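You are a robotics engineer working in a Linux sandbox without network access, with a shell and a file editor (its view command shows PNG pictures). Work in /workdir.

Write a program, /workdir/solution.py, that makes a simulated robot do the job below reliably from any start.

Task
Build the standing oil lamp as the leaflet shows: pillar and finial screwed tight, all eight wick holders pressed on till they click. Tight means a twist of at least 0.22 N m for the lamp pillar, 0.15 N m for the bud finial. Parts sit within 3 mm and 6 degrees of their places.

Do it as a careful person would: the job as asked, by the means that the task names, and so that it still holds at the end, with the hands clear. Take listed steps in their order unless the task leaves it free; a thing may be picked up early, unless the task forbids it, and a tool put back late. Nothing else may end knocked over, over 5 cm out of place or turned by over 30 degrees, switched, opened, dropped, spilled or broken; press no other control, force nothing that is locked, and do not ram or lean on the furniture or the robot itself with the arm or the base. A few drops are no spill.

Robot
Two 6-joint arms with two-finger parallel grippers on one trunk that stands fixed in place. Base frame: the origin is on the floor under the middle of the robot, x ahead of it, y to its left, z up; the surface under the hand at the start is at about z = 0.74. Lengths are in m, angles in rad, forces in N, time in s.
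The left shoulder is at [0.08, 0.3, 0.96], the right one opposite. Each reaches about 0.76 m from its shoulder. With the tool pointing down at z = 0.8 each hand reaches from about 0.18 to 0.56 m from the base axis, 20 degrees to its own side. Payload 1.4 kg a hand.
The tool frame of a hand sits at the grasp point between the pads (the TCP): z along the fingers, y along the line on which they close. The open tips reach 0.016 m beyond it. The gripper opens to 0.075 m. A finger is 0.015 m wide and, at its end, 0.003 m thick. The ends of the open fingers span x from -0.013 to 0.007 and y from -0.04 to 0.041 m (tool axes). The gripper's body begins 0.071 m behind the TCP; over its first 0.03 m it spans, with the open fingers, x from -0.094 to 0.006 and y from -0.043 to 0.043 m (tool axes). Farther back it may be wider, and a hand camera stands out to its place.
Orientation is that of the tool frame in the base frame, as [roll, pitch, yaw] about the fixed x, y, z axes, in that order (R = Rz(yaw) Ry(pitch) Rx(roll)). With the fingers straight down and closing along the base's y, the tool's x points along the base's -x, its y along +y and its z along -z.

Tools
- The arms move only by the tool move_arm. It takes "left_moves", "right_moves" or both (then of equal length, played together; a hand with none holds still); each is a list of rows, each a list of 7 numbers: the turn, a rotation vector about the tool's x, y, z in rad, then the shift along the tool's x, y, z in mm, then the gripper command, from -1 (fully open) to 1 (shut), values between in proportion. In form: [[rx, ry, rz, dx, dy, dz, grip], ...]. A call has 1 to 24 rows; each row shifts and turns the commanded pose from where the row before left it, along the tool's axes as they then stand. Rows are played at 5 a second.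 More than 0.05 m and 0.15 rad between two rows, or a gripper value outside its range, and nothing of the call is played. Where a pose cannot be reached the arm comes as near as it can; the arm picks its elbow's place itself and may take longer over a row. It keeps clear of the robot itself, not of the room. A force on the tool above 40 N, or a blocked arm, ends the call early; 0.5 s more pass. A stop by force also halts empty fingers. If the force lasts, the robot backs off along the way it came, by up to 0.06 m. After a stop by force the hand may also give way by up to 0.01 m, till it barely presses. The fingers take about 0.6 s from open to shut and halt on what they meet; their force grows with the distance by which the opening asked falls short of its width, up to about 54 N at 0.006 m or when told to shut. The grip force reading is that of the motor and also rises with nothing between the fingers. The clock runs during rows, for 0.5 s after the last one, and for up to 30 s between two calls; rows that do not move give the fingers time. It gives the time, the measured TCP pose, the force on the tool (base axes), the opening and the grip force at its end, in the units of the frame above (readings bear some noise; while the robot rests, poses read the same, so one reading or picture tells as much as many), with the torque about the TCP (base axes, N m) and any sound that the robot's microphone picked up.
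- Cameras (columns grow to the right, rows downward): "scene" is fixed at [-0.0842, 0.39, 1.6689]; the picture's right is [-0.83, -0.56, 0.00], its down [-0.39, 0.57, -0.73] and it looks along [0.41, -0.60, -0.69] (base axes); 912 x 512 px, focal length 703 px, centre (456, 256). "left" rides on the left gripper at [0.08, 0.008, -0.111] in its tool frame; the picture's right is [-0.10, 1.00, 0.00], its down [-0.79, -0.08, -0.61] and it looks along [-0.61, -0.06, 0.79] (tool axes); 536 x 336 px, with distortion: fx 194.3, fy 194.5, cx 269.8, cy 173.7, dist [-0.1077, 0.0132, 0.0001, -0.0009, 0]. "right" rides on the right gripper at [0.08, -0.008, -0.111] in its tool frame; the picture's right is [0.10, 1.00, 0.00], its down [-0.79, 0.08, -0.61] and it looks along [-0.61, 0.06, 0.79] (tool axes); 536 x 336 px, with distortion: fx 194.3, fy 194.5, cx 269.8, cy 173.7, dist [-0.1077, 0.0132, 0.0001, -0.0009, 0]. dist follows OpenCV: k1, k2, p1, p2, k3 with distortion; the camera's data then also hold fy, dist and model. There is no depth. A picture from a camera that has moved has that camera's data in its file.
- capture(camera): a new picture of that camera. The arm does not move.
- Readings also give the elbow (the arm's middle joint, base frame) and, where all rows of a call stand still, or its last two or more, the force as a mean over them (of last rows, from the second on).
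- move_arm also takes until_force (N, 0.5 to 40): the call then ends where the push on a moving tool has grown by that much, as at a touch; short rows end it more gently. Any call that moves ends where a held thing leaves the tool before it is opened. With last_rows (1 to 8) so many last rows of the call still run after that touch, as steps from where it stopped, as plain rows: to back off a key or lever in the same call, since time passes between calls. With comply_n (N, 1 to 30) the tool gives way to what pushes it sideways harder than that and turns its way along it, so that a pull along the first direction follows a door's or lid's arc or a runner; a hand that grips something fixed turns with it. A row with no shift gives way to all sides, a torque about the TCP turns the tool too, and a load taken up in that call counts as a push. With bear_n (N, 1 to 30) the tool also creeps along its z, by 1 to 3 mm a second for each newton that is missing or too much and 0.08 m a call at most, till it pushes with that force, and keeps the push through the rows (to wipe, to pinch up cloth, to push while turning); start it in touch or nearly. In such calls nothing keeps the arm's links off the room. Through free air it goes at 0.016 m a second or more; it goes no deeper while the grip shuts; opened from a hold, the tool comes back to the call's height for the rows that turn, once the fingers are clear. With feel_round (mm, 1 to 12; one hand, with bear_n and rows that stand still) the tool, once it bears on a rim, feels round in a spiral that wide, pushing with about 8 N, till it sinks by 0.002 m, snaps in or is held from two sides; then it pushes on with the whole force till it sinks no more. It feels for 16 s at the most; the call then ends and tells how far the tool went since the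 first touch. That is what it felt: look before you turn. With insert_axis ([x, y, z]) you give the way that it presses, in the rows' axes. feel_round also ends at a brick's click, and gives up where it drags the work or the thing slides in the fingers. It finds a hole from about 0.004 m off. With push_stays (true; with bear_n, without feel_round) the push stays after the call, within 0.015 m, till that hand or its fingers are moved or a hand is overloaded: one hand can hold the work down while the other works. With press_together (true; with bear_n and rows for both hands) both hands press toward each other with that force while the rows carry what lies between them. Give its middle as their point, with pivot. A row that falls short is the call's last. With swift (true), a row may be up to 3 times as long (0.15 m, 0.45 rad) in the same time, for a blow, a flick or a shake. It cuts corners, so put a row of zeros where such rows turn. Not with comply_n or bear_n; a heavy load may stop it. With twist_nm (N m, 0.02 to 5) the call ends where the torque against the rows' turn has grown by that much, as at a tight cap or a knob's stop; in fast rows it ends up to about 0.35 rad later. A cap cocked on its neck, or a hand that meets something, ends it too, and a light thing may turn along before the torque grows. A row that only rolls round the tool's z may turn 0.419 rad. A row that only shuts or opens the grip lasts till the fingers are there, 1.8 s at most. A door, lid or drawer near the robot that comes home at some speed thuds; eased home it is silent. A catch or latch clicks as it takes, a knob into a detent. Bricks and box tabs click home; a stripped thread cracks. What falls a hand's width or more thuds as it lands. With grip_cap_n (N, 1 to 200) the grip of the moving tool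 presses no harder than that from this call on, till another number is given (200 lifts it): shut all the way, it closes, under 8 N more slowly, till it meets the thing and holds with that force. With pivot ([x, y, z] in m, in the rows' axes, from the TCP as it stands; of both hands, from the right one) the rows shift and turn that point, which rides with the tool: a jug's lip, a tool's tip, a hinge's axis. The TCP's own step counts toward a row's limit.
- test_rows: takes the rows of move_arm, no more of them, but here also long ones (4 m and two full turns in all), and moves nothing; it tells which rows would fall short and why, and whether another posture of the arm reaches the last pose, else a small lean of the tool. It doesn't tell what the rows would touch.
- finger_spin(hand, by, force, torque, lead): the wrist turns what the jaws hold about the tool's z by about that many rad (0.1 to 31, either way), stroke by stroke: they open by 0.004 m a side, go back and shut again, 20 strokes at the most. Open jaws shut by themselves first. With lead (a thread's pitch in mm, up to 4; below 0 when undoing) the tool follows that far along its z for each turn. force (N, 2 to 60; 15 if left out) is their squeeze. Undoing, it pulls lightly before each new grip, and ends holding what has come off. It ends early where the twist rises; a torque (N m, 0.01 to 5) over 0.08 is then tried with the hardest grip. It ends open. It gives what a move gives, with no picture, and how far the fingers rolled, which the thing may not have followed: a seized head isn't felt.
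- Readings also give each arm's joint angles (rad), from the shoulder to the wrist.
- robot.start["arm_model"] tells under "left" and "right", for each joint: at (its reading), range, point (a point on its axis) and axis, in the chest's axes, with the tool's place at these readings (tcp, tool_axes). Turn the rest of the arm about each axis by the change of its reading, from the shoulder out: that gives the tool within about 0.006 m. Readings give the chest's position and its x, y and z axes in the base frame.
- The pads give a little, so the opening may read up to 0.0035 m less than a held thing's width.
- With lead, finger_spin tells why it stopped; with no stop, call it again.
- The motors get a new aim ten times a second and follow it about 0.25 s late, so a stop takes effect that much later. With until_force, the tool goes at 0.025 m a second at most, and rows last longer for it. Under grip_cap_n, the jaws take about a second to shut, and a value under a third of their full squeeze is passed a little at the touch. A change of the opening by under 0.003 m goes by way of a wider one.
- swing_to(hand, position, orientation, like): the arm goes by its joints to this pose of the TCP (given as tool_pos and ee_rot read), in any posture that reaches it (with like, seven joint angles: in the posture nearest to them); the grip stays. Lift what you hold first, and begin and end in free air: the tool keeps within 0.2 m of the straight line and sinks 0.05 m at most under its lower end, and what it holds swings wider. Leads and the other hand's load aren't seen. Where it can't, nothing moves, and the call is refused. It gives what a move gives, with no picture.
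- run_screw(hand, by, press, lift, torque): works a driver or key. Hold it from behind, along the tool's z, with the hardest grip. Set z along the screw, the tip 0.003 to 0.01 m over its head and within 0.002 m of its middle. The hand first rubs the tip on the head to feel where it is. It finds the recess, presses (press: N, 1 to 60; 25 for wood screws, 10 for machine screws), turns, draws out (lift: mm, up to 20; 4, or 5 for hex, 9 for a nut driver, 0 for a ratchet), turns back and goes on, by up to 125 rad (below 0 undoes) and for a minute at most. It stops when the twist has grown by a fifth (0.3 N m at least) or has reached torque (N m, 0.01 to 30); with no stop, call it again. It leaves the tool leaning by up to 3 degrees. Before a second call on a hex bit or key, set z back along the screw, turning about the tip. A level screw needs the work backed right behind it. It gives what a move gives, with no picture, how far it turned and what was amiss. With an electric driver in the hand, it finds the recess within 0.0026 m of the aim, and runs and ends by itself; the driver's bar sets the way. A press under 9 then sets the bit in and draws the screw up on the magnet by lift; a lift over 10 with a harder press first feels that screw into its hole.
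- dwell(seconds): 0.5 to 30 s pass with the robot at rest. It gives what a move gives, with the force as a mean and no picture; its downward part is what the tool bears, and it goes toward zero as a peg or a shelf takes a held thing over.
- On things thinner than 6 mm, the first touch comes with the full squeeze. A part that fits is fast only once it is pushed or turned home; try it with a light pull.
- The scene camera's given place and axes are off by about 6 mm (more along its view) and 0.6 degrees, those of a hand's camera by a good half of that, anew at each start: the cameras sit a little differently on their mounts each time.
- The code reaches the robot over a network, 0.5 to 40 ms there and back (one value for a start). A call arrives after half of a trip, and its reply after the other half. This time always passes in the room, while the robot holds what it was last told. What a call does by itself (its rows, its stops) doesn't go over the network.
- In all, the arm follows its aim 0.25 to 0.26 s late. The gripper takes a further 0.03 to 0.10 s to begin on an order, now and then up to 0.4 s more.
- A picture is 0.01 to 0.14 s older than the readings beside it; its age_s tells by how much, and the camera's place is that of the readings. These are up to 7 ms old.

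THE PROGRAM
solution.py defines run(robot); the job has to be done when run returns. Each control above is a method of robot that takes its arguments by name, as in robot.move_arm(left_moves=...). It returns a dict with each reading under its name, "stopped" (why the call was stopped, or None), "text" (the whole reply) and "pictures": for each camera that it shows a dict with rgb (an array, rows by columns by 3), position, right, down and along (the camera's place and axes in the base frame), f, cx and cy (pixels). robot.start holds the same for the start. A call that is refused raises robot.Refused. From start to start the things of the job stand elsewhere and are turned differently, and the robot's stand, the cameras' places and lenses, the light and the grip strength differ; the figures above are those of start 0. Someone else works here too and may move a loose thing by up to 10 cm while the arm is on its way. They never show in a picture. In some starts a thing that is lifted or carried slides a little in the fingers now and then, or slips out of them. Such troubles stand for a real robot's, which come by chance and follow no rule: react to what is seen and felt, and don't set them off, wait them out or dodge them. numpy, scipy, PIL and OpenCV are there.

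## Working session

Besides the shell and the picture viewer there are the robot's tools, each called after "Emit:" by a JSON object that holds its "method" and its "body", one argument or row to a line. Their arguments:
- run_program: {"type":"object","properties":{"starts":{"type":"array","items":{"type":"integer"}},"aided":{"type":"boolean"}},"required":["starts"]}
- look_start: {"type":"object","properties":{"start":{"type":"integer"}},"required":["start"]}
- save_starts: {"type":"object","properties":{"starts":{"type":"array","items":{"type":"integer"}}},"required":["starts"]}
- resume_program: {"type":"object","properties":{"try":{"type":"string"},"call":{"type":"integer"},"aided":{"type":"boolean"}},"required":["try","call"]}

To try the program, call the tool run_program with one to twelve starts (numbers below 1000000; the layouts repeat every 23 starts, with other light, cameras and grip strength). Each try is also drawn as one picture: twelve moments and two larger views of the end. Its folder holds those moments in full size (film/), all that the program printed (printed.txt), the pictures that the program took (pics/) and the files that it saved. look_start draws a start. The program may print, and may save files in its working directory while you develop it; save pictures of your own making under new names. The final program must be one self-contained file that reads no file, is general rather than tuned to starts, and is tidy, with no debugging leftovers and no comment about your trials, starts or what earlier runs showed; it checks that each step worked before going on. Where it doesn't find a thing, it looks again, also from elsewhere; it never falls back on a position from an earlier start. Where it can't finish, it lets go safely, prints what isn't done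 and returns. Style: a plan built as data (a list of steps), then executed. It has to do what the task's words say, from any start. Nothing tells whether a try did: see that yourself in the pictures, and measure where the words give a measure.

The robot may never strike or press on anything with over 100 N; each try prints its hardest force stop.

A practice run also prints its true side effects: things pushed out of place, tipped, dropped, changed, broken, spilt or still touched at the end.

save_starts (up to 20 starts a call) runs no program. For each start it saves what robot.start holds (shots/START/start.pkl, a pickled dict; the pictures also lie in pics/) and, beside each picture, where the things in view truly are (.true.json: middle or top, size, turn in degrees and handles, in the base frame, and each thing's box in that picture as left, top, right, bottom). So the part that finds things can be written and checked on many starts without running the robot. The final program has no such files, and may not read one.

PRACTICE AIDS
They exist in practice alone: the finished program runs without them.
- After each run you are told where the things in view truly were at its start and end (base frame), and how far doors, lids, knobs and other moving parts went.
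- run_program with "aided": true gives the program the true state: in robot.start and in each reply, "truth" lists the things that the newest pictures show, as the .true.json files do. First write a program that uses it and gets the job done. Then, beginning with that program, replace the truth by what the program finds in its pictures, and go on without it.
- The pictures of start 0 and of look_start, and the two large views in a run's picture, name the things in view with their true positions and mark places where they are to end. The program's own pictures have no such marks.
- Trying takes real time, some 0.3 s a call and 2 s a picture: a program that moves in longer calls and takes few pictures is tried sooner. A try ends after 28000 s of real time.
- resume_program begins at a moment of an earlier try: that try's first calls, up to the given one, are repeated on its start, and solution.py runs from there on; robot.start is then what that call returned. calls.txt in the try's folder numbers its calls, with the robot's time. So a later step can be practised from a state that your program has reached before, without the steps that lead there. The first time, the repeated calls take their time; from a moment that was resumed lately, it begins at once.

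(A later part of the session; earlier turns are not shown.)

```bash
cd /workdir; cat src/g_plan.py src/h_scene.py
```

```text
from f_find import *
from scipy.sparse.csgraph import dijkstra


# ---------------------------------------------------------------- choosing grasps and ways

class Space:
    """What one arm can do among given obstacles, with a given opening and load."""

    FREE = 0.02

    def __init__(self, model, points, gap, load=None):
        self.model, self.points, self.gap, self.load = model, points, gap, load

    def room(self, q):
        room = np.where(self.model.margin(q) > DEG, own_clearance(self.model, q, self.gap), -1.0)
        free = room > -0.01
        room[free] = np.minimum(room[free], clearance(self.model, q[free], self.gap, self.points, self.load))
        return room

    def room_at(self, tools):
        q, margin = self.model.postures(tools)
        return np.where(margin > DEG, self.room(q), -1.0)

    def cost(self, tools, lifts, close=np.zeros((0, 3)), least=MM):
        """How awkward tool poses are, with the lifts from them; inf where they cannot be done.

        The hand keeps at least least from the obstacles. The points in close are known better and need less room.
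        An arm that is nearly straight moves by jerks; one that reaches far across comes close to the other arm.
        """
        flat = tools.reshape(-1, 4, 4)
        postures = [self.model.postures(raised(flat, lift)) for lift in lifts]
        margin = np.min([margin for _, margin in postures], 0)
        cost = np.where(margin > 1.5 * DEG, 3 * np.exp(-np.maximum(margin, 0) / (6 * DEG)), np.inf)
        bearing, _, elbow = postures[0][0].T[:3]
        cost += 12 * np.exp((self.model.ELBOW_BEND - elbow) / (8 * DEG)) + (np.maximum(bearing / DEG - 62, 0) / 6) ** 2
        checks = [(lambda q: own_clearance(self.model, q, self.gap), 2 * MM, 2 * MM, 2 * MM),
                  (lambda q: clearance(self.model, q, self.gap, close), 0.3 * MM, 0.3 * MM, 1.5 * MM),
                  (lambda q: clearance(self.model, q, self.gap, self.points), least, MM, 4 * MM)]
        for check, needed, tight, scale in checks:
            room = np.full(len(flat), np.inf)
            for q, _ in postures:
                alive = np.isfinite(cost) & (room > needed)
                room[alive] = np.minimum(room[alive], check(q[alive]))
            cost += np.where(room > needed, 4 * np.exp((tight - np.maximum(room, needed)) / scale), np.inf)
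        return cost.reshape(tools.shape[:-2])

    def way_out(self, tool):
        """Poses on a way from this one into free air, in a few straight legs."""
        way, distances = [tool], np.arange(0, 0.16, 0.008)
        while len(way) < 4 and self.room_at(way[-1][None])[0] < self.FREE:
            tool, ends = way[-1], []
            back, inward = -tool[:3, 2], unit((self.model.base - tool[:3, 3]) * (1, 1, 0))
            for direction in (UP + back, UP, back, UP + inward, 0.3 * UP + inward, UP - inward):
                for swing in (0, 3, 7):
                    line = np.array([shifted(turn_about(tool[:3, 3], np.cross(UP, inward) * swing * distance) @ tool,
                                             unit(direction) * distance) for distance in distances])
                    room = self.room_at(line)
                    worst = np.minimum.accumulate(np.minimum(room, 0.005))
                    strain = 0.012 * np.exp(-np.maximum(self.model.postures(line)[1], 0) / (6 * DEG))
                    worth = np.minimum(room, self.FREE + 0.002) + 6 * (worst - worst[0]) - strain
                    worth -= (0.04 + 0.01 * swing) * distances
                    ends.append((worth.max(), worth.argmax(), line[worth.argmax()]))
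                    if worth.max() > self.FREE - 0.003:
                        break
            _, steps, end = max(ends, key=lambda end: end[0])
            if not steps:
                break
            way.append(end)
        return way

    def line(self, first, last, step):
        """Postures between two, so that no corner of the hand goes further than a step."""
        corners = apply_each(self.model.forward(np.linspace(first, last, 4))[0], hand_corners(self.gap))
        return np.linspace(first, last, int(length(np.diff(corners, axis=0)).sum(0).max() / step) + 2)

    def route(self, start, goal):
        """The postures at the corners of a free way, and the least room on it. None if there is no way."""
        tools = self.model.tools(np.linspace(start, goal, 5))[0]
        index, inward, up = grid(range(5), (-0.12, -0.05, 0, 0.05, 0.12, 0.2, 0.3), (0, 0.04, 0.09, 0.15, 0.24))
        shifts = unit((self.model.base - tools[index, :3, 3]) * (1, 1, 0)) * inward[:, None] + np.outer(up, UP)
        vias = self.model.within(self.model.postures(shifted(tools[index], shifts))[0], 4 * DEG)
        vias, ends = vias[self.model.margin(vias) > 3 * DEG], np.array([start, goal])
        room = self.room(np.vstack([ends, vias]))
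        for wanted in (self.FREE - 0.003, 0.009, 0.004):
            usable = np.r_[True, True, room[2:] > wanted + 0.003]
            nodes, needs = np.vstack([ends, vias])[usable], np.minimum(room[usable] - 0.001, wanted)
            places = self.model.forward(nodes)[0][:, :3, 3]
            costs = length(places[:, None] - places) + 0.05 * length(nodes[:, None] - nodes) + 0.03
            checked = {}
            while len(checked) < 400:
                total, before = dijkstra(costs, indices=0, return_predecessors=True)
                if not np.isfinite(total[1]):
                    break
                path = [1]
                while path[0]:
                    path.insert(0, before[path[0]])
                for a, b in zip(path, path[1:]):
                    if (a, b) not in checked:
                        checked[a, b] = self.room(self.line(nodes[a], nodes[b], 0.012)).min()
                    if checked[a, b] < min(needs[a], needs[b]):
                        costs[a, b] = costs[b, a] = np.inf
                        break
                else:
                    return nodes[path], [checked[edge] for edge in zip(path, path[1:])]
        return None


class Grasps:
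    """The ways to hold a part: tool poses in its frame, by kind (rows) and by turn about its axis (columns)."""

    SPINS = np.arange(0, 360, 12) * DEG
    WICK_HEIGHT, WICK_WIDTH = 0.029, 0.005

    def __init__(self, shape, upright=True, grip=None):
        height, self.width = grip or (shape.grip_height, shape.grip_width)
        if upright:
            heights = (height, 0.09, 0.112) if shape is PILLAR and not grip else (height,)
            higher = [*np.linspace(heights[-1], shape.grip_top, 3), *[self.WICK_HEIGHT] * (shape is HOLDER)]
            firm = grid(heights, np.arange(-25, 81 if grip or shape is PILLAR else 51, 5), [0.009], [0.0])
            stretched = grid(higher, np.arange(51, 63), [0.009], [0.0])
            cramped = grid([height + 0.001], np.arange(-20, 41, 10), [0.009], (-0.003, 0.003))
            level, tilt, depth, aside = np.hstack([firm, stretched, cramped])
            self.firm = np.arange(len(tilt)) < len(firm[0])
            self.cost = ((tilt - 20) / 40) ** 2 + 20 * (level - height) + 3 * ~self.firm + (level == self.WICK_HEIGHT)
        else:
            height, self.width = (0.021, 0.0236) if shape is PILLAR else (min(height, shape.height / 2), self.width)
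            level, tilt, depth, aside = grid((height, height + 0.003), np.arange(-180, 180, 5),
                                             (0.009, 0.012, 0.0145), [0.0])
            self.firm, self.cost = np.zeros(len(tilt), bool), 200 * (depth - 0.009) + 2 * (level > height)
        self.widths = np.where((level == self.WICK_HEIGHT) & (shape is HOLDER), self.WICK_WIDTH, self.width)
        self.tilts, kinds = tilt * DEG, tool_turns(0 * tilt, tilt * DEG)
        self.kinds = shifted(kinds, np.c_[aside, 0 * aside, level] - kinds[:, :3, 2] * depth[:, None])
        lean = (tilt - np.clip(tilt, -25, 45)) * DEG * (not upright)
        self.leans = shifted(turns(1, lean), np.outer(abs(np.sin(lean)) * shape.base_radius, UP))
        tips_at = np.arctan2(shape.base_radius, 0.4 * min(shape.height, 0.07))
        self.lean_cost = np.where(abs(lean) < 0.8 * tips_at, 5 * (lean / tips_at) ** 2, np.inf)

    def tools(self, frame, leaning=False):
        """Tool poses on a part at a pose. Leaning, a part that lay is set on its rim, as upright as may be."""
        return frame @ turns(2, self.SPINS) @ (self.leans @ self.kinds if leaning else self.kinds)[:, None]
from g_plan import *


# ---------------------------------------------------------------- keeping track of the work

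class Scene:
    """The hands, the bench and the parts, as last seen."""

    PARKED = np.array([-50, -25, 115, 70, 90, 0]) * DEG
    # bearing toward the other arm, reach, height, yaw and tilt of the tool
    TOUR = np.array([(-10, 0.22, 0.98, 50, 5), (-45, 0.24, 0.99, 20, 22), (-35, 0.26, 0.93, -35, 8),
                     (-15, 0.29, 1.02, 0, 30), (0, 0.29, 0.93, -55, 12), (15, 0.22, 0.99, -20, 18),
                     (25, 0.32, 0.95, 40, 25), (50, 0.33, 0.98, 0, 32), (42, 0.30, 1.0, -45, 20),
                     (30, 0.30, 0.93, 0, -8)])

    def __init__(self, robot):
        self.hands = [Hand(robot, side) for side in ("right", "left")]
        self.map, self.bench, self.tours, self.surveyed = TableMap(), None, 0, False
        self.lamp, self.loose, self.strays, self.doubted = [], [], [], None
        self.unused = [*SHAPES, *[HOLDER] * 7]

    def others(self, *without):
        return [thing for thing in self.lamp + self.loose + self.strays if thing not in without]

    def nearest(self, point):
        return min(self.hands, key=lambda hand: length(point - hand.model.base))

    def space(self, hand, gap=None, without=()):
        """The room that a hand has while the other one is parked: as it is, or empty and open by a gap."""
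        other = self.hands[self.hands[0] is hand].model
        tool, skeleton = other.tools(self.PARKED)
        limbs = np.linspace(np.vstack([other.base - 0.08 * UP, skeleton[:-1]]), skeleton, 8).reshape(-1, 1, 3)
        clouds = [apply(tool, hand_corners(Hand.OPEN)), (limbs + grid_of(0.04, 0.04)).reshape(-1, 3)]
        clouds += [thing.points for thing in self.others(*without)] + ([self.bench.points] if self.bench else [])
        return Space(hand.model, np.vstack(clouds), gap or hand.gap, None if gap else hand.load)

    def travel(self, hand, tool):
        self.park(self.hands[self.hands[0] is hand])
        hand.travel(self.space(hand), tool)

    def park(self, hand):
        if abs(hand.q - self.PARKED).max() > 8 * DEG:
            hand.travel(self.space(hand), hand.model.tools(self.PARKED)[0])

    def look(self, hand):
        view = hand.picture()
        if self.bench:
            self.map.register(view)
            hand.slack, hand.offset = view.slack, np.eye(4)
        if hand.load:
            hand.load.frame = view.tool @ hand.load.in_hand
        return view

    def tour(self):
        """Views of the whole table, each time from somewhat different places."""
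        views, change = [], (0, 1, -1)[self.tours % 3] * np.array([8, 0.03, -0.02, 10, 4])
        bearing, reach, height, yaw, tilt = (self.TOUR + change).T
        self.tours += 1
        for hand in self.hands:
            model = hand.model
            places = model.base * (1, 1, 0) + apply_each(turns(2, model.mirror * bearing * DEG),
                                                         np.c_[reach, 0 * reach, height][:, None])[:, 0]
            tools = shifted(tool_turns(model.mirror * (bearing + yaw) * DEG, tilt * DEG), places)
            for tool in tools[self.space(hand, Hand.OPEN).room_at(tools) > Space.FREE]:
                self.travel(hand, tool)
                hand.open_to(Hand.OPEN)
                views.append(self.look(hand))
            self.park(hand)
            views.append(self.look(hand))
        return views

    def survey(self):
        """Find the lamp and all parts that are not yet on it. A doubted part of the lamp may be among them."""
        for hand in self.hands:
            self.park(hand)
        for attempt in range(3):
            views = self.tour()
            if not self.bench:
                if self.map.calibrate(views) < 300:
                    continue
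                self.bench = Bench(views)
            for end in apply(self.bench.board, [(0, -0.07, 0), (0, 0.07, 0)]) if attempt else ():
                views += self.examine(self.nearest(end), end, 0.04)
            finder = Finder(self.bench, views)
            if self.lamp:
                self.follow_lamp(finder)
            doubted = [part.shape for part in self.lamp if part is self.doubted]
            self.loose, self.strays = finder.find(self.unused + doubted)
            if len(self.loose) > len(self.unused):
                self.lamp.remove(self.doubted)
                self.unused.append(self.doubted.shape)
            if len(self.loose) == len(self.unused):
                break
        if not self.bench:
            raise Trouble("the table cannot be made out")
        self.doubted, self.surveyed = None, True

    def follow_lamp(self, finder):
        chosen = finder.best_views(self.lamp[0].middle)
        for reach in (0.1, 0.03, 0.008):
            shifts = grid_of(reach, reach / 5)
            gain = sum(finder.score(part.shape, part.frame, chosen, shifts)[0] for part in self.lamp)
            for part in self.lamp:
                part.frame = shifted(part.frame, shifts[gain.argmax()])
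        self.fit_lamp([finder.views[k] for k in chosen[:4]], 5 * MM)
        for part in self.lamp:
            finder.explain(part)

    def viewpoints(self, hand, point, radius):
        """Two poses from which a place is seen well, from directions far apart."""
        spin, tilt, distance = grid(np.arange(-90, 91, 15), np.arange(-15, 56, 10), (0.06, 0.1, 0.15, 0.21))
        tools = tool_turns(heading(point - hand.model.base) + spin * DEG, tilt * DEG)
        ahead = np.c_[np.full(len(spin), 0.012 + 0.55 * radius), 0 * spin, distance + 0.3 * radius]
        tools = shifted(tools, point - apply_each(tools, ahead[:, None])[:, 0])
        space = self.space(hand)
        free = hand.model.postures(tools)[1] > 6 * DEG
        free[free] = space.room_at(tools[free]) > Space.FREE + 0.002
        tools = tools[free]
        if not len(tools):
            raise Trouble("no place to look from")
        eyes = (tools @ hand.model.mount)[:, :3, 3]
        blockers = thin(space.points[length(space.points - point) > radius + 0.012], 0.01)
        cost = length(eyes - point) + 0.2 * (segment_distance(blockers, point, eyes[:, None]).min(1) < 0.012)
        cost += 0.5 * behind_trunk(eyes, point - (radius, 0, 0.01))
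        ways = unit(eyes - point)
        apart = np.minimum(np.arccos(np.clip(ways @ ways.T, -1, 1)), 45 * DEG)
        q = hand.model.postures(tools)[0]
        effort = length(q - q[:, None]) + 0.3 * length(q - hand.q)[:, None]
        pair = np.unravel_index(np.argmin(cost + cost[:, None] - 0.25 * apart + 0.03 * effort), apart.shape)
        return tools[list(pair)]

    def examine(self, hand, point, radius):
        views = []
        for tool in self.viewpoints(hand, point, radius):
            self.travel(hand, tool)
            views.append(self.look(hand))
        return views

    def inspect(self, hand, thing):
        """Look closely at a loose thing and, unless all has just been surveyed, at what stands round it."""
        views = self.examine(hand, thing.middle, thing.shape.radius)
        share = self.fit_loose(thing, views, (5 * MM, 5 * MM, 0.3 * MM), search=True)
        finder = Finder(self.bench, views)
        if share < (UNSEEN if finder.shows(thing) > 0.4 else 0.6):
            raise Trouble(f"the {thing.shape.name} is not where it was")
        if self.surveyed:
            return
        if any(finder.shows(other) < -0.5 for other in self.others() if length(other.position - thing.position) < 0.15):
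            raise Trouble("things are not where they were")
        for other in self.others():
            finder.explain(other)
        for radius, point in finder.spots():
            if radius > 5 * MM and length(point - thing.position) < 0.12 and finder.filled(point + 0.009 * UP):
                raise Trouble("something stands where nothing stood")

    def fit_loose(self, thing, views, shift, search=False):
        beaks = thing.shape.beaks
        angles = range(0, 360 // beaks, 8) if beaks else [0] if thing.upright else (0, -10, 10)
        starts = spins(thing, angles if search else [0])
        return fit([thing], views, 0.1 * UP * (beaks > 0 or not thing.upright), shift, self.others(thing), starts,
                   6 if search else 4)

    def fit_held(self, hand, view):
        """Refit a held part. The picture does not tell how far off it is; if it has slid, it did so up or down."""
        thing, across = hand.load, view.tool[:3, 1]
        thing.frame = view.tool @ thing.in_hand
        before, ray = thing.middle, unit(thing.middle - view.eye)
        flat = np.eye(3) - np.outer(ray, ray)
        spin = 3 * (thing.shape.beaks > 0) * thing.frame[:3, 2]
        turn = np.column_stack([0.3 * across, 0.15 * np.cross(across, UP), spin]) * DEG
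        slides = np.r_[0, 4 * MM, -np.arange(4 * MM, max(thing.shape.height - thing.shape.grip_height, 0.013), 4 * MM)]
        large = max(2 * thing.shape.radius, thing.shape.height) > 0.08
        lead, starts = 0.04 if large else 0.12, [pose(UP * slide) for slide in slides]
        share = fit([thing], [view], turn, 0.3 * MM * flat, self.lamp, starts, 5, lead)
        moved = flat @ (thing.middle - before)
        slide = moved[2] / flat[2, 2]
        slide -= np.clip(slide, *np.array([-1.3, 1.3]) * MM / np.sqrt(flat[2, 2]))
        thing.frame = shifted(thing.frame, before + moved + slide * ray[2] * ray - thing.middle)
        if thing.shape is not HOLDER:
            swung = Thing(thing.shape, thing.frame)
            starts = [turn_about(apply(view.tool, 0.009 * UP), across * angle * DEG) for angle in (0, -7, 7, -14, 14)]
            better = fit([swung], [view], turn * (12, 1, 1), 0.3 * MM * flat, self.lamp, starts, 5)
            if better > share + lead:
                thing.frame, share = swung.frame, better
        thing.in_hand = inverse(view.tool) @ thing.frame
        return share

    def part(self, shape):
        return next(part for part in self.lamp if part.shape is shape)

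    def on_dish(self, dish):
        """A dish on the lamp with the holders on it."""
        return [dish] + [part for part in self.lamp if part.shape is HOLDER
                         and abs(part.position[2] - dish.position[2]) < 0.01]

    def fit_lamp(self, views, doubt=2 * MM, held=()):
        """Refit the lamp's place and the turn of its dishes, and fit each view to the lamp in return."""
        others = [*self.loose, *held]
        share = fit(self.lamp, views, (0, 0, 0), (doubt, doubt, 0), others, reach=5)
        self.fit_dishes(views, others)
        for view in views:
            seen = [Thing(part.shape, part.frame) for part in self.lamp]
            fit(seen, [view], (0.15 * DEG, 0.15 * DEG, 0), np.full(3, 0.3 * MM), others, reach=3)
            view.offset = self.lamp[0].frame @ inverse(seen[0].frame)
        return share

    def fit_dishes(self, views, others):
        for dish in (part for part in self.lamp if part.shape.beaks):
            group, yaw = self.on_dish(dish), dish.yaw
            seen = [Thing(part.shape, part.frame) for part in group]
            fit(seen, views, 0.1 * UP, np.full(3, MM), others + [part for part in self.lamp if part not in group],
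                spins(dish, sorted(range(-15, 16, 3), key=abs)))
            for part in group:
                part.frame = turn_about(dish.position, UP * (seen[0].yaw - yaw)) @ part.frame
```

```bash
cd /workdir; sed -n 1,290p src/i_build.py
```

```text
from h_scene import *
import contextlib


# ---------------------------------------------------------------- taking parts up and putting them down

HOVER, PICK_ROOM, RELEASE_ROOM = 0.03, 0.01, 0.007


class Move:
    """The best way for a hand to take a thing to a place, given the costs of the grasps here and there."""

    def __init__(self, hand, thing, grasps, here, there, place, turn_cost=0.0, final=False):
        spins = np.arange(len(Grasps.SPINS))
        total = here[:, :, None] + there[:, None] + (turn_cost + 0.0 * spins)[spins - spins[:, None]]
        kind, first, last = np.unravel_index(total.argmin(), total.shape)
        self.hand, self.thing, self.cost, self.final = hand, thing, total.min(), final
        self.opening, self.width = grasps.width + PICK_ROOM, grasps.widths[kind]
        self.grasp = turns(2, Grasps.SPINS[first]) @ grasps.kinds[kind]
        turn = turns(2, Grasps.SPINS[last]) @ grasps.leans[kind] @ turns(2, -Grasps.SPINS[first])
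        self.end = None if place is None else place @ turn


class Goal:
    """A place on the lamp, with the costs of the grasps there for each hand that reaches it."""

    def __init__(self, grasps, place, costs, turn_cost):
        self.grasps, self.place, self.costs, self.turn_cost = grasps, place, costs, turn_cost

    def move(self, hand, thing, here):
        return Move(hand, thing, self.grasps, here, self.costs[hand], self.place, self.turn_cost, final=True)


class Handling(Scene):
    """Picking and placing on the table."""

    def pick_costs(self, hand, thing, grasps, frame=None, least=MM):
        """How awkward each grasp is for taking up a thing. Grasps like those that have failed cost more."""
        frame = thing.frame if frame is None else frame
        space, tools = self.space(hand, grasps.width + PICK_ROOM, [thing]), grasps.tools(frame)
        cost = space.cost(tools, (0, HOVER), apply(frame, thing.shape.cloud), least) + grasps.cost[:, None]
        for failure in hand.failures:
            cost += 5 * np.exp(-np.sum(((tools - failure) / (0.6, 0.6, 0.6, 0.03)) ** 2, (-2, -1)))
        return cost + 2 * behind_trunk((raised(tools, HOVER) @ hand.model.mount)[..., :3, 3], frame[:3, 3])

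    def free_spots(self, thing, hands):
        """Places on the table with room round them for a thing, the handiest for some hands first."""
        spots = np.column_stack(grid(np.arange(0.24, 0.6, 0.02), np.arange(-0.6, 0.61, 0.02), [TABLE_Z]))
        gaps = [length((spots - other.position)[:, :2]) - other.shape.radius for other in self.others(thing)]
        room = np.min([self.bench.open_top(spots), -inset(self.bench.board, Bench.BOARD, spots) + 0.02, *gaps], 0)
        room -= thing.shape.radius
        reach = np.max([abs(length((spots - hand.model.base)[:, :2]) - 0.36) for hand in hands], 0)
        cost, found = reach - 1.5 * np.minimum(room, 0.08) + 0.05 * length(spots - thing.position), []
        for k in np.argsort(cost):
            if room[k] > 0.02 and all(length(spots[k] - other) > 0.05 for other in found):
                found.append(spots[k])
        return [pose(spot) for spot in found[:10]]

    def relays(self, hand, thing, grasps, here, goal):
        """Moves that stand a thing on a free spot, from which it can go on to a goal."""
        space = self.space(hand, grasps.width + RELEASE_ROOM, [thing])
        for spot in self.free_spots(thing, [hand, *goal.costs]) if np.isfinite(here.min()) else ():
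            there = space.cost(grasps.tools(spot, True), (0, HOVER)) + grasps.lean_cost[:, None]
            move = Move(hand, thing, grasps, here, there + 2, spot)
            if np.isfinite(move.cost):
                move.cost += min(goal.move(then, thing, self.pick_costs(then, thing, goal.grasps, spot)).cost
                                 for then in goal.costs)
            yield move
            if move.cost < here.min() + 8:
                break

    def next_move(self, things, hands, goal):
        """The easiest move for one of some things: to the goal, to a free spot, or just out of a tight spot."""
        grasps = {thing: Grasps(thing.shape, thing.upright) for thing in things}
        picks = [(hand, thing, self.pick_costs(hand, thing, grasps[thing])) for hand in hands for thing in things]
        moves = [goal.move(hand, thing, here) for hand, thing, here in picks if thing.upright and hand in goal.costs]
        if not any(move.cost < 8 for move in moves):
            for hand, thing, here in sorted(picks, key=lambda pick: pick[2].min())[:3]:
                moves += self.relays(hand, thing, grasps[thing], here, goal)
        if not any(move.cost < 16 for move in moves):
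            for hand, thing, _ in picks:
                here = self.pick_costs(hand, thing, grasps[thing], least=-4 * MM)
                moves.append(Move(hand, thing, grasps[thing], here, np.full(here.shape, 14.0), None))
        return min(moves, key=lambda move: (move.cost, length(move.thing.position - move.hand.model.base)))

    def grip(self, hand, tool, width):
        """Go down to a pose from just above it, and shut the fingers on something of this width."""
        hand.settle(raised(tool, 0.8 * HOVER), 1.5 * MM)
        height = hand.lower(tool, 0.0, spots=[-2 * MM])
        if hand.resting and height > 3.5 * MM:
            raise Trouble("the fingers met something")
        tolerance = 1.0 * MM if width < 0.01 else 1.5 * MM
        if not hand.resting and length(hand.miss(tool)[3:]) > tolerance:
            hand.settle(tool, tolerance)
        hand.shut(width)

    def pick(self, move):
        """Take up a thing. The grasp counts as a failure till the thing is lifted."""
        hand, thing = move.hand, move.thing
        hand.failures.append(thing.frame @ move.grasp)
        hand.open_to(move.opening)
        self.travel(hand, raised(thing.frame @ move.grasp, HOVER))
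        view = self.look(hand)
        least = 0.15 if thing.shape is PILLAR else 0.28
        if not behind_trunk(view.eye, thing.position) and self.fit_loose(thing, [view], np.full(3, 0.7 * MM)) < least:
            raise Trouble(f"the {thing.shape.name} is not where it was")
        tool = thing.frame @ move.grasp
        self.grip(hand, tool, move.width)
        off = inverse(hand.tool) @ tool
        thing.in_hand = pose(off[:3, 3] * (1, 0, 1), rot(rotvec(off) * (0, 1, 0))) @ inverse(move.grasp)
        thing.rest = shifted(thing.frame, -self.bench.floor(thing.middle))
        self.loose.remove(thing)
        hand.load, self.surveyed = thing, False
        hand.go(raised(tool, HOVER))
        self.fit_held(hand, self.look(hand))
        hand.failures.pop()

    def approach(self, hand, frame):
        """Bring the held part as near to a pose as there is free air, where a slide in the fingers does no harm."""
        self.travel(hand, self.space(hand).way_out(frame @ inverse(hand.load.in_hand))[-1])

    def release(self, hand):
        hand.relax()
        hand.open_to(hand.gap + MM + RELEASE_ROOM)

    def put_down(self, hand, end):
        thing = hand.load
        self.approach(hand, raised(end, HOVER))
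        self.fit_held(hand, self.look(hand))
        tool = end @ inverse(thing.in_hand)
        self.travel(hand, raised(tool, HOVER))
        hand.settle(raised(tool, 0.8 * HOVER), 2 * MM)
        height = hand.lower(tool, 6 * MM, spots=[0.0], beyond=0.01)
        frame = hand.tool @ thing.in_hand
        self.release(hand)
        if frame[2, 2] > 0.8:
            frame = pose(self.bench.floor(frame[:3, 3]), rot(UP * heading(frame[:, 0])))
        thing.frame = frame
        self.loose.append(thing)
        hand.go(raised(hand.tool, HOVER))
        if height > 6 * MM:
            raise Trouble(f"the {thing.shape.name} came down on something")

    def set_aside(self, hand):
        """Put the held part down on a free spot, as it stood or lay before, so that it is easy to take up again."""
        thing = hand.load
        grasps = Grasps(thing.shape, thing.rest[2, 2] > 0.9)
        ends = np.vstack([spot @ turns(2, Grasps.SPINS) @ thing.rest for spot in self.free_spots(thing, [hand])])
        costs = self.space(hand, hand.gap + RELEASE_ROOM).cost(ends @ inverse(thing.in_hand), (4 * MM, HOVER))
        self.put_down(hand, min(ends[np.argsort(costs)[:8]], key=lambda end: np.min(
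            self.pick_costs(hand, thing, grasps, end) + grasps.lean_cost[:, None])))

    def choose(self, shape, goal):
        """The next move for a part of this shape, after a close look at that part."""
        things = [thing for thing in self.loose if thing.shape is shape]
        if not things:
            raise Trouble(f"no {shape.name} is to be seen")
        for tolerance in (4, 8, 100):
            rough = self.next_move(things, self.hands, goal)
            self.inspect(rough.hand, rough.thing)
            move = self.next_move([rough.thing], [rough.hand], goal)
            if move.cost < rough.cost + tolerance:
                return move
        raise Trouble(f"the {shape.name} cannot be grasped")

    def fetch(self, shape, goal):
        """Take up a part of this shape so that it can go to a goal, by way of a free spot if need be."""
        for _ in range(4):
            move = self.choose(shape, goal)
            self.pick(move)
            if move.final:
                return move
            if move.end is None:
                self.set_aside(move.hand)
            else:
                self.put_down(move.hand, move.end)
        raise Trouble(f"the {shape.name} cannot be brought within reach")


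# ---------------------------------------------------------------- building the lamp

def runs(space, tools, cost):
    """For each grasp, through how many further spins it can be turned clockwise."""
    q = space.model.postures(tools)[0]
    step = (cost < 6) & np.roll(cost < 6, 1, 1) & (abs(q - np.roll(q, 1, 1)).max(-1) < 35 * DEG)
    return np.cumprod([np.roll(step, k, 1) for k in range(15)], 0).sum(0)


def interpolate(place, places, rows):
    return np.array([np.interp(place, places, column) for column in np.transpose(rows)])


class Builder(Handling):
    """The steps of the plan."""

    # ASTRAY: so far from the rod's axis, a part that sinks has slid off the tip
    PITCH, OVER_TIP, ASTRAY = 1.25 * MM, 0.014, 0.01
    # away from the arm's base, where the joints' friction takes up most of the way, and across
    RUBS = np.array([(0, 2, 0), (0, -4, 0), (-5, 1, 0), (-2, 2, 0), (7, -1, 0), (3, -2, 0), (0, 0, 0)]) * MM

    def goal(self, shape, place, lift, turn_cost=0.0, turning=False):
        """Rate the grasps for bringing a part down by a lift to a place on the lamp, in sight of the hand's camera."""
        grasps, costs, above = Grasps(shape), {}, place[:3, 3] + lift * UP
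        tools, screen = grasps.tools(place), np.vstack([part.points for part in self.lamp])
        for hand in self.hands:
            space, cost = self.space(hand, grasps.width + RELEASE_ROOM), np.full(tools.shape[:2], np.inf)
            cost[grasps.firm] = space.cost(tools[grasps.firm], (0, lift / 2, lift))
            cost += (np.maximum(grasps.tilts[:, None] - 38 * DEG, 0) / (8 * DEG)) ** 2
            if turning:
                cost += 1.5 * np.maximum(6 - runs(space, tools, cost), 0)
            eyes = (raised(tools, lift) @ hand.model.mount)[..., None, :3, 3]
            cost += 2 * np.any(segment_distance(screen[screen[:, 2] > above[2]], above, eyes) < 0.009, -1)
            if np.isfinite(cost.min()):
                costs[hand] = cost
        return Goal(grasps, place, costs, turn_cost)

    def join(self, part, frame):
        part.frame, part.in_hand = frame, None
        self.lamp.append(part)
        self.unused.remove(part.shape)

    def look_at_lamp(self, hand):
        view = self.look(hand)
        view.held = self.fit_held(hand, view) if hand.load else 0.0
        if self.fit_lamp([view], held=[hand.load] if hand.load else []) < 0.2:
            raise Trouble("the lamp is not where it was")
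        hand.offset = view.offset
        view.tool, view.camera = view.offset @ view.tool, view.offset @ view.camera
        return view

    def find_foot(self):
        self.survey()
        foot = next((thing for thing in self.loose if thing.shape is FOOT), None)
        if not foot:
            raise Trouble("the foot is not to be seen")
        self.inspect(self.nearest(foot.position), foot)
        self.loose.remove(foot)
        self.join(foot, pose(self.bench.floor(foot.position)))

    def seat(self, height, yaw):
        return pose(self.lamp[0].position + height * UP, rot(UP * yaw))

    def pecks(self, hand, place, rim, rubs=(), first_aside=0.0):
        """Lower the held part over a rod or pin, again and again, each time where its hole is then likeliest to be.

        place is a function, since the part's place may shift with each look at the lamp; the tip of the rod is rim
        above it. Each time the tool's pose for that place is given out, with the height at which the hand ended.
        """
        part, offsets = hand.load, grid_of(8 * MM, 0.5 * MM)
        belief = np.exp(-0.5 * length(offsets / (3 * MM, 1.2 * MM, 1)) ** 2)
        belief += 0.03 * np.exp(-length(offsets) / (4 * MM))
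        catches = length(offsets - offsets[:, None]) < 1.3 * MM
        self.approach(hand, raised(place(), rim + self.OVER_TIP))
        self.look_at_lamp(hand)
        self.travel(hand, raised(place() @ inverse(part.in_hand), rim + self.OVER_TIP))
        first = view = self.look_at_lamp(hand)
        axes = rot(UP * heading(part.position - view.eye))
        for k in range(10):
            if k % 3 == 1 or (k and part.shape is HOLDER):
                view = self.look_at_lamp(hand)
            if view.held < first.held - 0.25 and part.shape is not HOLDER:
                raise Trouble(f"the {part.shape.name} has turned in the fingers")
            aim = place() @ inverse(part.in_hand)
            aside = first_aside * aim[:3, 1] * (k == 0)
            tool = shifted(aim, axes @ offsets[np.argmax(catches @ belief)] + aside)
            hand.settle(raised(tool, rim + 0.01))
            height, tried = hand.lower(tool, rim + 3 * MM, spots=[rim, 0.0], beyond=6 * MM), [hand.tool]
            for rub in rubs if height > rim - 8 * MM and not aside.any() else ():
                hand.press(6, rot(UP * heading(part.position - hand.model.base)) @ rub)
                tried.append(hand.tool)
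                if length(hand.miss(aim)[3:5]) > self.ASTRAY:
                    break
                if hand.above(tool) < height - 2.5 * MM:
                    tool = shifted(tool, hand.miss(tool)[3:] * (-1, -1, 0))
                    height = hand.lower(tool, np.inf, spots=[0.0], beyond=6 * MM)
                    break
            if length(hand.miss(shifted(aim, aside))[3:5]) < self.ASTRAY:
                yield tool, height
            else:
                hand.go(raised(hand.tool, rim + self.OVER_TIP - hand.above(tool)))
            spots = (np.array(tried) - aim)[:, :3, 3] @ axes * (1, 1, 0)
            belief[length(offsets - spots[:, None]).min(0) < 1.3 * MM] *= 0.15
            hand.go(raised(tool, max(height, rim) + self.OVER_TIP))
        raise Trouble(f"the {part.shape.name} does not go on")

    def bring(self, shape, height, turning=False):
        """Take up a part for the rod. Returns the hand, a function for the part's place, and the rod's tip above it."""
        rod = self.part(PILLAR if PILLAR not in self.unused else FOOT)
        rim = rod.position[2] + rod.shape.height - TABLE_Z - height
        aligned = shape is THREE_DISH
```

```bash
cd /workdir; sed -n 290,560p src/i_build.py
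```

```text
        aligned = shape is THREE_DISH
        turn_cost = np.where(np.arange(len(Grasps.SPINS)) % 2 * aligned, np.inf, 0.0)
        reference = self.part(FIVE_DISH if aligned else FOOT)
        goal = self.goal(shape, self.seat(height, reference.yaw), rim + self.OVER_TIP, turn_cost, turning)
        if not goal.costs:
            raise Trouble("no hand reaches the lamp")
        move = self.fetch(shape, goal)
        yaw = heading(move.end[:, 0]) - reference.yaw
        return move.hand, lambda: self.seat(height, yaw + reference.yaw), rim

    def slide_on(self, shape, height):
        """Slide a part down the rod till it rests on the one below."""
        if shape not in self.unused:
            return
        hand, place, rim = self.bring(shape, height)
        for tool, ended in self.pecks(hand, place, rim, self.RUBS):
            for force in (8, 12):
                if 5 * MM < ended < rim - 8 * MM:
                    hand.press(force)
                    ended = hand.lower(tool, np.inf, spots=[0.0], beyond=6 * MM)
            if ended < 5 * MM:
                return self.leave_on(hand, place())

    def start_thread(self, shape, height):
        """Set a part on the rod's thread, at this height, and turn it a little way in."""
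        hand, place, rim = self.bring(shape, height, turning=True)
        touches = [-np.inf]
        for tool, _ in self.pecks(hand, place, rim, self.RUBS, first_aside=7 * MM):
            touches.append(hand.read[2, 3])
            if touches[-1] < max(touches) - 2.3 * MM:
                break
        part, tool = hand.load, raised(hand.tool, -1.5 * MM)
        axis = (tool @ part.in_hand)[:3, 3]
        arc = np.array([turn_about(axis, -UP * angle) @ tool for angle in np.arange(1, 13) * 7.5 * DEG])
        free = self.space(hand, hand.gap).room_at(arc) > 2 * MM
        hand.go(*arc[:np.cumprod(free).sum()])
        self.leave_on(hand, place())

    def leave_on(self, hand, frame):
        """Let go of the held part on the lamp, back off, and see that it sits there."""
        part = hand.load
        self.release(hand)
        self.join(part, frame)
        self.doubted = part
        self.check_seat(hand, part)
        self.doubted = None

    def check_seat(self, hand, part):
        def sits(views):
            seen = Thing(part.shape, part.frame)
            share = fit([seen], views, (0, 0, 0), (0, 0, 3 * MM), self.others(part))
            return share > UNSEEN + 0.01 and abs(seen.position[2] - part.position[2]) < 2.5 * MM

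        hand.go(*self.space(hand).way_out(hand.tool)[1:])
        if not sits([self.look_at_lamp(hand)]):
            views = self.examine(hand, part.middle, part.shape.radius)
            self.fit_lamp(views)
            if not sits(views):
                raise Trouble(f"the {part.shape.name} is not seen in its place")

    def press_holder(self, shape, number):
        """Press a holder on a free pin of a dish, the furthest that a hand can serve."""
        dish = self.part(shape)
        for _ in range(4):
            taken = [part.position for part in self.on_dish(dish)]
            if len(taken) > number:
                return
            pins = [pin for pin in shape.pins if length(apply(dish.frame, pin) - taken).min() > 0.01]
            base = self.nearest(dish.position).model.base
            pins.sort(key=lambda pin: -length(apply(dish.frame, pin) - base))
            for pin in pins:
                goal = self.goal(HOLDER, pose(apply(dish.frame, pin)), 0.01 + self.OVER_TIP)
                if any(cost.min() < 5 for cost in goal.costs.values()):
                    return self.press_on(self.fetch(HOLDER, goal), dish, pin)
            away = wrap(heading(base - dish.position) - heading(apply(dish.frame, pins[-1]) - dish.position))
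            self.turn_dish(dish, np.sign(away) * 48 * DEG)
        raise Trouble("no hand reaches the pin")

    def press_on(self, move, dish, pin):
        hand = move.hand

        def place():
            return pose(apply(dish.frame, pin), move.end[:3, :3])

        for _ in self.pecks(hand, place, 6 * MM):
            for force in (9, 12, 15):
                hand.press(force)
                if hand.clicked:
                    return self.leave_on(hand, place())

    def turn_dish(self, dish, angle):
        """Turn a dish on the rod by one of its holders."""
        grasps, group, found = Grasps(HOLDER), self.on_dish(dish), []
        turn = turn_about(dish.position, UP * angle)
        for hand in self.hands:
            space = self.space(hand, grasps.width + PICK_ROOM, group)
            for holder in group[1:]:
                tools = grasps.tools(holder.frame)
                cost = self.pick_costs(hand, holder, grasps) + space.cost(turn @ tools, (0, HOVER))
                cost[~grasps.firm] = np.inf
                found.append((cost.min(), hand, holder, inverse(holder.frame) @ tools.reshape(-1, 4, 4)[cost.argmin()]))
        cost, hand, holder, grasp = min(found, key=lambda entry: entry[0], default=(np.inf,) * 4)
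        if not np.isfinite(cost):
            raise Trouble(f"the {dish.shape.name} cannot be turned")
        goal = dish.yaw + angle
        hand.open_to(grasps.width + PICK_ROOM)
        self.travel(hand, raised(holder.frame @ grasp, HOVER))
        self.look_at_lamp(hand)
        self.grip(hand, holder.frame @ grasp, grasps.width)
        angle, tool = wrap(goal - dish.yaw), hand.tool
        arc = [turn_about(dish.position, UP * part) for part in np.linspace(0, angle, int(abs(angle) / 0.1) + 2)[1:]]
        hand.go(*(turn @ tool for turn in arc))
        for part in group:
            part.frame = arc[-1] @ part.frame
        self.release(hand)
        hand.go(raised(hand.tool, HOVER))
        self.look_at_lamp(hand)

    def beak_offset(self):
        """How far the upper dish must turn to have a beak over one of the lower dish."""
        upper, lower = self.part(THREE_DISH), self.part(FIVE_DISH)
        middle = (upper.position + lower.position) / 2
        self.fit_lamp(self.examine(self.nearest(middle), middle, FIVE_DISH.radius))
        return wrap(lower.yaw - upper.yaw, 24 * DEG)

    def align_dishes(self):
        """Play in the arm and on the rod takes up a part of each turn. How much is learnt from what is left over."""
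        play, way = 3.5 * DEG, 0.0
        for tolerance in np.linspace(2.5, 4, 8) * DEG:
            offset = self.beak_offset()
            if abs(offset) < tolerance:
                return
            play, way = np.clip(play + 0.5 * offset * way, 0, 9 * DEG), np.sign(offset)
            self.turn_dish(self.part(THREE_DISH), offset + way * play)
        raise Trouble("the beaks are not in line")

    def stroke(self, part, grip, height):
        """The hand, the grasp and the angle of the best stroke for screwing a part down to a height."""
        grasps, found = Grasps(part.shape, grip=grip), []
        tools = grasps.tools(pose(part.position))[grasps.firm]
        for hand in self.hands:
            space = self.space(hand, grasps.width + RELEASE_ROOM, [part])
            cost = space.cost(tools, (TABLE_Z + height - part.position[2], 3 * MM), part.points)
            count = runs(space, tools, cost)
            for kind, spin in np.argwhere(count > 0):
                for steps in range(1, count[kind, spin] + 1):
                    worst = cost[kind, spin - np.arange(steps + 1)].max()
                    found.append((worst + 0.6 * grasps.cost[kind] + 20 / steps, hand, tools[kind, spin], steps))
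        if not found:
            raise Trouble(f"the {part.shape.name} cannot be turned")
        _, hand, tool, steps = min(found, key=lambda entry: entry[0])
        return hand, shifted(tool, -part.position), steps * Grasps.SPINS[1]

    def screw_on(self, shape, height, thread, grip, torque):
        """Screw a part on, stroke by stroke, till the twist exceeds that of an empty stroke by the torque."""
        if shape in self.unused:
            self.start_thread(shape, height + thread)
        part = self.part(shape)
        hand, grasp, span = self.stroke(part, grip, height)
        angles, leads, idle = np.arange(0, span + DEG, 12 * DEG), [], []

        def tool(angle):
            return shifted(turns(2, -angle) @ grasp, part.position)

        def swing(*stops):
            hand.go(*map(tool, stops), leads=[interpolate(angle, angles, leads) for angle in stops])

        hand.open_to(grip[1] + RELEASE_ROOM)
        self.travel(hand, tool(0))
        self.look_at_lamp(hand)
        hand.settle(tool(0))
        for angle in angles:
            hand.go(tool(angle))
            hand.learn(tool(angle))
            leads.append(hand.lead.copy())
            idle.append(hand.twist)
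        angle, idle, twists = span, ndimage.median_filter(idle, 5), [0.0]
        for _ in range(int(8 * 2 * np.pi / span)):
            swing(*np.linspace(angle, 0, int(angle / 0.14) + 2)[1:])
            self.look_at_lamp(hand)
            hand.settle(tool(0), MM)
            leads[:] = np.array(leads) + np.outer(np.exp(-angles / 0.5), hand.lead - leads[0])
            hand.shut(grip[1])
            angle, snug, twists = 0.0, min(twists[-2:]) > 0.6 * torque, [0.0, 0.0]
            while angle < span - DEG and min(twists[-2:]) < torque:
                left = part.position[2] - TABLE_Z - height
                pace = 4 if snug or twists[-1] > 0.5 * torque else 48 if left > 0.6 * self.PITCH else 16
                step = min(pace * DEG, span - angle)
                part.frame = raised(part.frame, -min(self.PITCH * step / (2 * np.pi), left))
                swing(*np.linspace(angle, angle + step, int(step / 0.14) + 2)[1:])
                angle += step
                twists.append(hand.twist - np.interp(angle, angles, idle))
            self.release(hand)
            if min(twists[-2:]) >= torque:
                part.frame = self.seat(height, part.yaw)
                return self.check_seat(hand, part)
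        raise Trouble(f"the {shape.name} does not come tight")

    def park_hands(self):
        for hand in self.hands:
            self.park(hand)

    def let_go(self):
        """Put whatever is held on the table, and take the hands out of the way."""
        for hand in self.hands:
            if hand.load:
                bottom = (hand.tool @ hand.load.in_hand)[:3, 3]
                tops = [part.points[:, 2].max() for part in self.lamp if length((part.position - bottom)[:2]) < 0.01]
                if max(tops, default=0.0) > bottom[2]:
                    hand.go(raised(hand.tool, max(tops) - bottom[2] + self.OVER_TIP))
                self.set_aside(hand)
            elif hand.grip > 0:
                with contextlib.suppress(Trouble):
                    hand.open_to(hand.gap + PICK_ROOM)
        self.park_hands()


# ---------------------------------------------------------------- the plan

MARGIN, ATTEMPTS = 1.5, 5
PLAN = [
    ("find the foot", Builder.find_foot),
    ("slide the drip plate on", Builder.slide_on, DRIP_PLATE, 0.032),
    ("slide the knop on", Builder.slide_on, KNOP, 0.056),
    ("slide the ribbed ring on", Builder.slide_on, RING, 0.086),
    ("screw the pillar tight", Builder.screw_on, PILLAR, 0.104, 5 * MM, (0.0386, 0.0344), 0.22 * MARGIN),
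    ("slide the five-beaked dish on", Builder.slide_on, FIVE_DISH, 0.144),
    *[(f"press holder {k} on the five-beaked dish", Builder.press_holder, FIVE_DISH, k) for k in range(1, 6)],
    ("slide the baluster on", Builder.slide_on, BALUSTER, 0.168),
    ("slide the three-beaked dish on", Builder.slide_on, THREE_DISH, 0.2),
    *[(f"press holder {k} on the three-beaked dish", Builder.press_holder, THREE_DISH, k) for k in range(1, 4)],
    ("bring the beaks in line", Builder.align_dishes),
    ("screw the finial tight", Builder.screw_on, FINIAL, 0.222, 6 * MM, (0.024, 0.026), 0.15 * MARGIN),
    ("take the hands away", Builder.park_hands),
]


def carry_out(builder, name, action, *arguments):
    """Do one step. After trouble, clear the hands and look at everything afresh before the next attempt."""
    for attempt in range(ATTEMPTS):
        try:
            if attempt:
                builder.let_go()
                builder.survey()
            action(builder, *arguments)
            return True
        except Exception as trouble:
            print(f"Trouble in the step '{name}': {trouble}")
    return False


def run(robot):
    builder = Builder(robot)
    for number, step in enumerate(PLAN):
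        if not carry_out(builder, *step):
            try:
                builder.let_go()
            except Exception as trouble:
                print(f"The hands could not be cleared: {trouble}")
            print("Not done:", "; ".join(name for name, *_ in PLAN[number:]))
            return
    print("The lamp is built.")
```

```bash
cd /workdir; ls runs/041_start241 | head -20; wc -l runs/041_start241/calls.txt; sed -n 1,3p runs/041_start241/calls.txt | cut -c1-400; grep -n -i "reach\|refus" runs/041_start241/calls.txt | cut -c1-260 | head; cat runs/041_start241/printed.txt; cat dev/plist.py; ls runs | tail -8
```

```text
calls.txt
film
film.png
pics
printed.txt
solution.py
1289 runs/041_start241/calls.txt
1 2.8 s move_arm
2 5.5 s move_arm
3 9.9 s move_arm
Trouble in the step 'slide the drip plate on': the drip plate is not where it was
Trouble in the step 'slide the ribbed ring on': the ribbed ring is not where it was
Trouble in the step 'screw the pillar tight': right hand out of reach, approached as far as the arm can
Trouble in the step 'screw the pillar tight': the lamp is not where it was
Trouble in the step 'screw the pillar tight': the fingers did not close on the part
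Trouble in the step 'screw the pillar tight': the fingers did not close on the part
Trouble in the step 'screw the pillar tight': the fingers did not close on the part
The hands could not be cleared: row 1 steps farther than a row can; nothing moved
Not done: screw the pillar tight; slide the five-beaked dish on; press holder 1 on the five-beaked dish; press holder 2 on the five-beaked dish; press holder 3 on the five-beaked dish; press holder 4 on the five-beaked dish; press holder 5 on the five-beaked dish; slide the baluster on; slide the three-beaked dish on; press holder 1 on the three-beaked dish; press holder 2 on the three-beaked dish; press holder 3 on the three-beaked dish; bring the beaks in line; screw the finial tight; take the hands away
"""List a run's pictures with the TCP as read:  RUN first last [montage numbers...]"""
import sys,glob,json,os,pickle; sys.path.insert(0,'/workdir/src')
from a_base import *
np.set_printoptions(precision=0,suppress=True,linewidth=200)
run='runs/'+sys.argv[1]; a,b=int(sys.argv[2]),int(sys.argv[3])
st=pickle.load(open('shots/0/start.pkl','rb')); M={s:ArmModel(st,s) for s in('left','right')}
T={int(l.split()[0]):float(l.split()[1]) for l in open(run+'/calls.txt')}
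out=[]
for f in sorted(glob.glob(run+'/pics/*.json'),key=lambda f:int(os.path.basename(f).split('_')[0])):
    n,s=os.path.basename(f)[:-5].split('_'); n=int(n)
    if s=='scene' or not a<=n<=b: continue
    t=camera_pose(json.load(open(f)))@inverse(M[s].mount); q=M[s].solve(t)[0]/DEG
    out.append('%d%s %.0fs %d,%d,%d t%.0f e%.0f'%(n,s[0],T.get(n,0),*(t[:3,3]*1e3),np.arccos(-t[2,2])/DEG,q[2]))
print(' | '.join(out))
041_start238
041_start239
041_start240
041_start241
041_start243
043_start239
043_start241
043_start243
```

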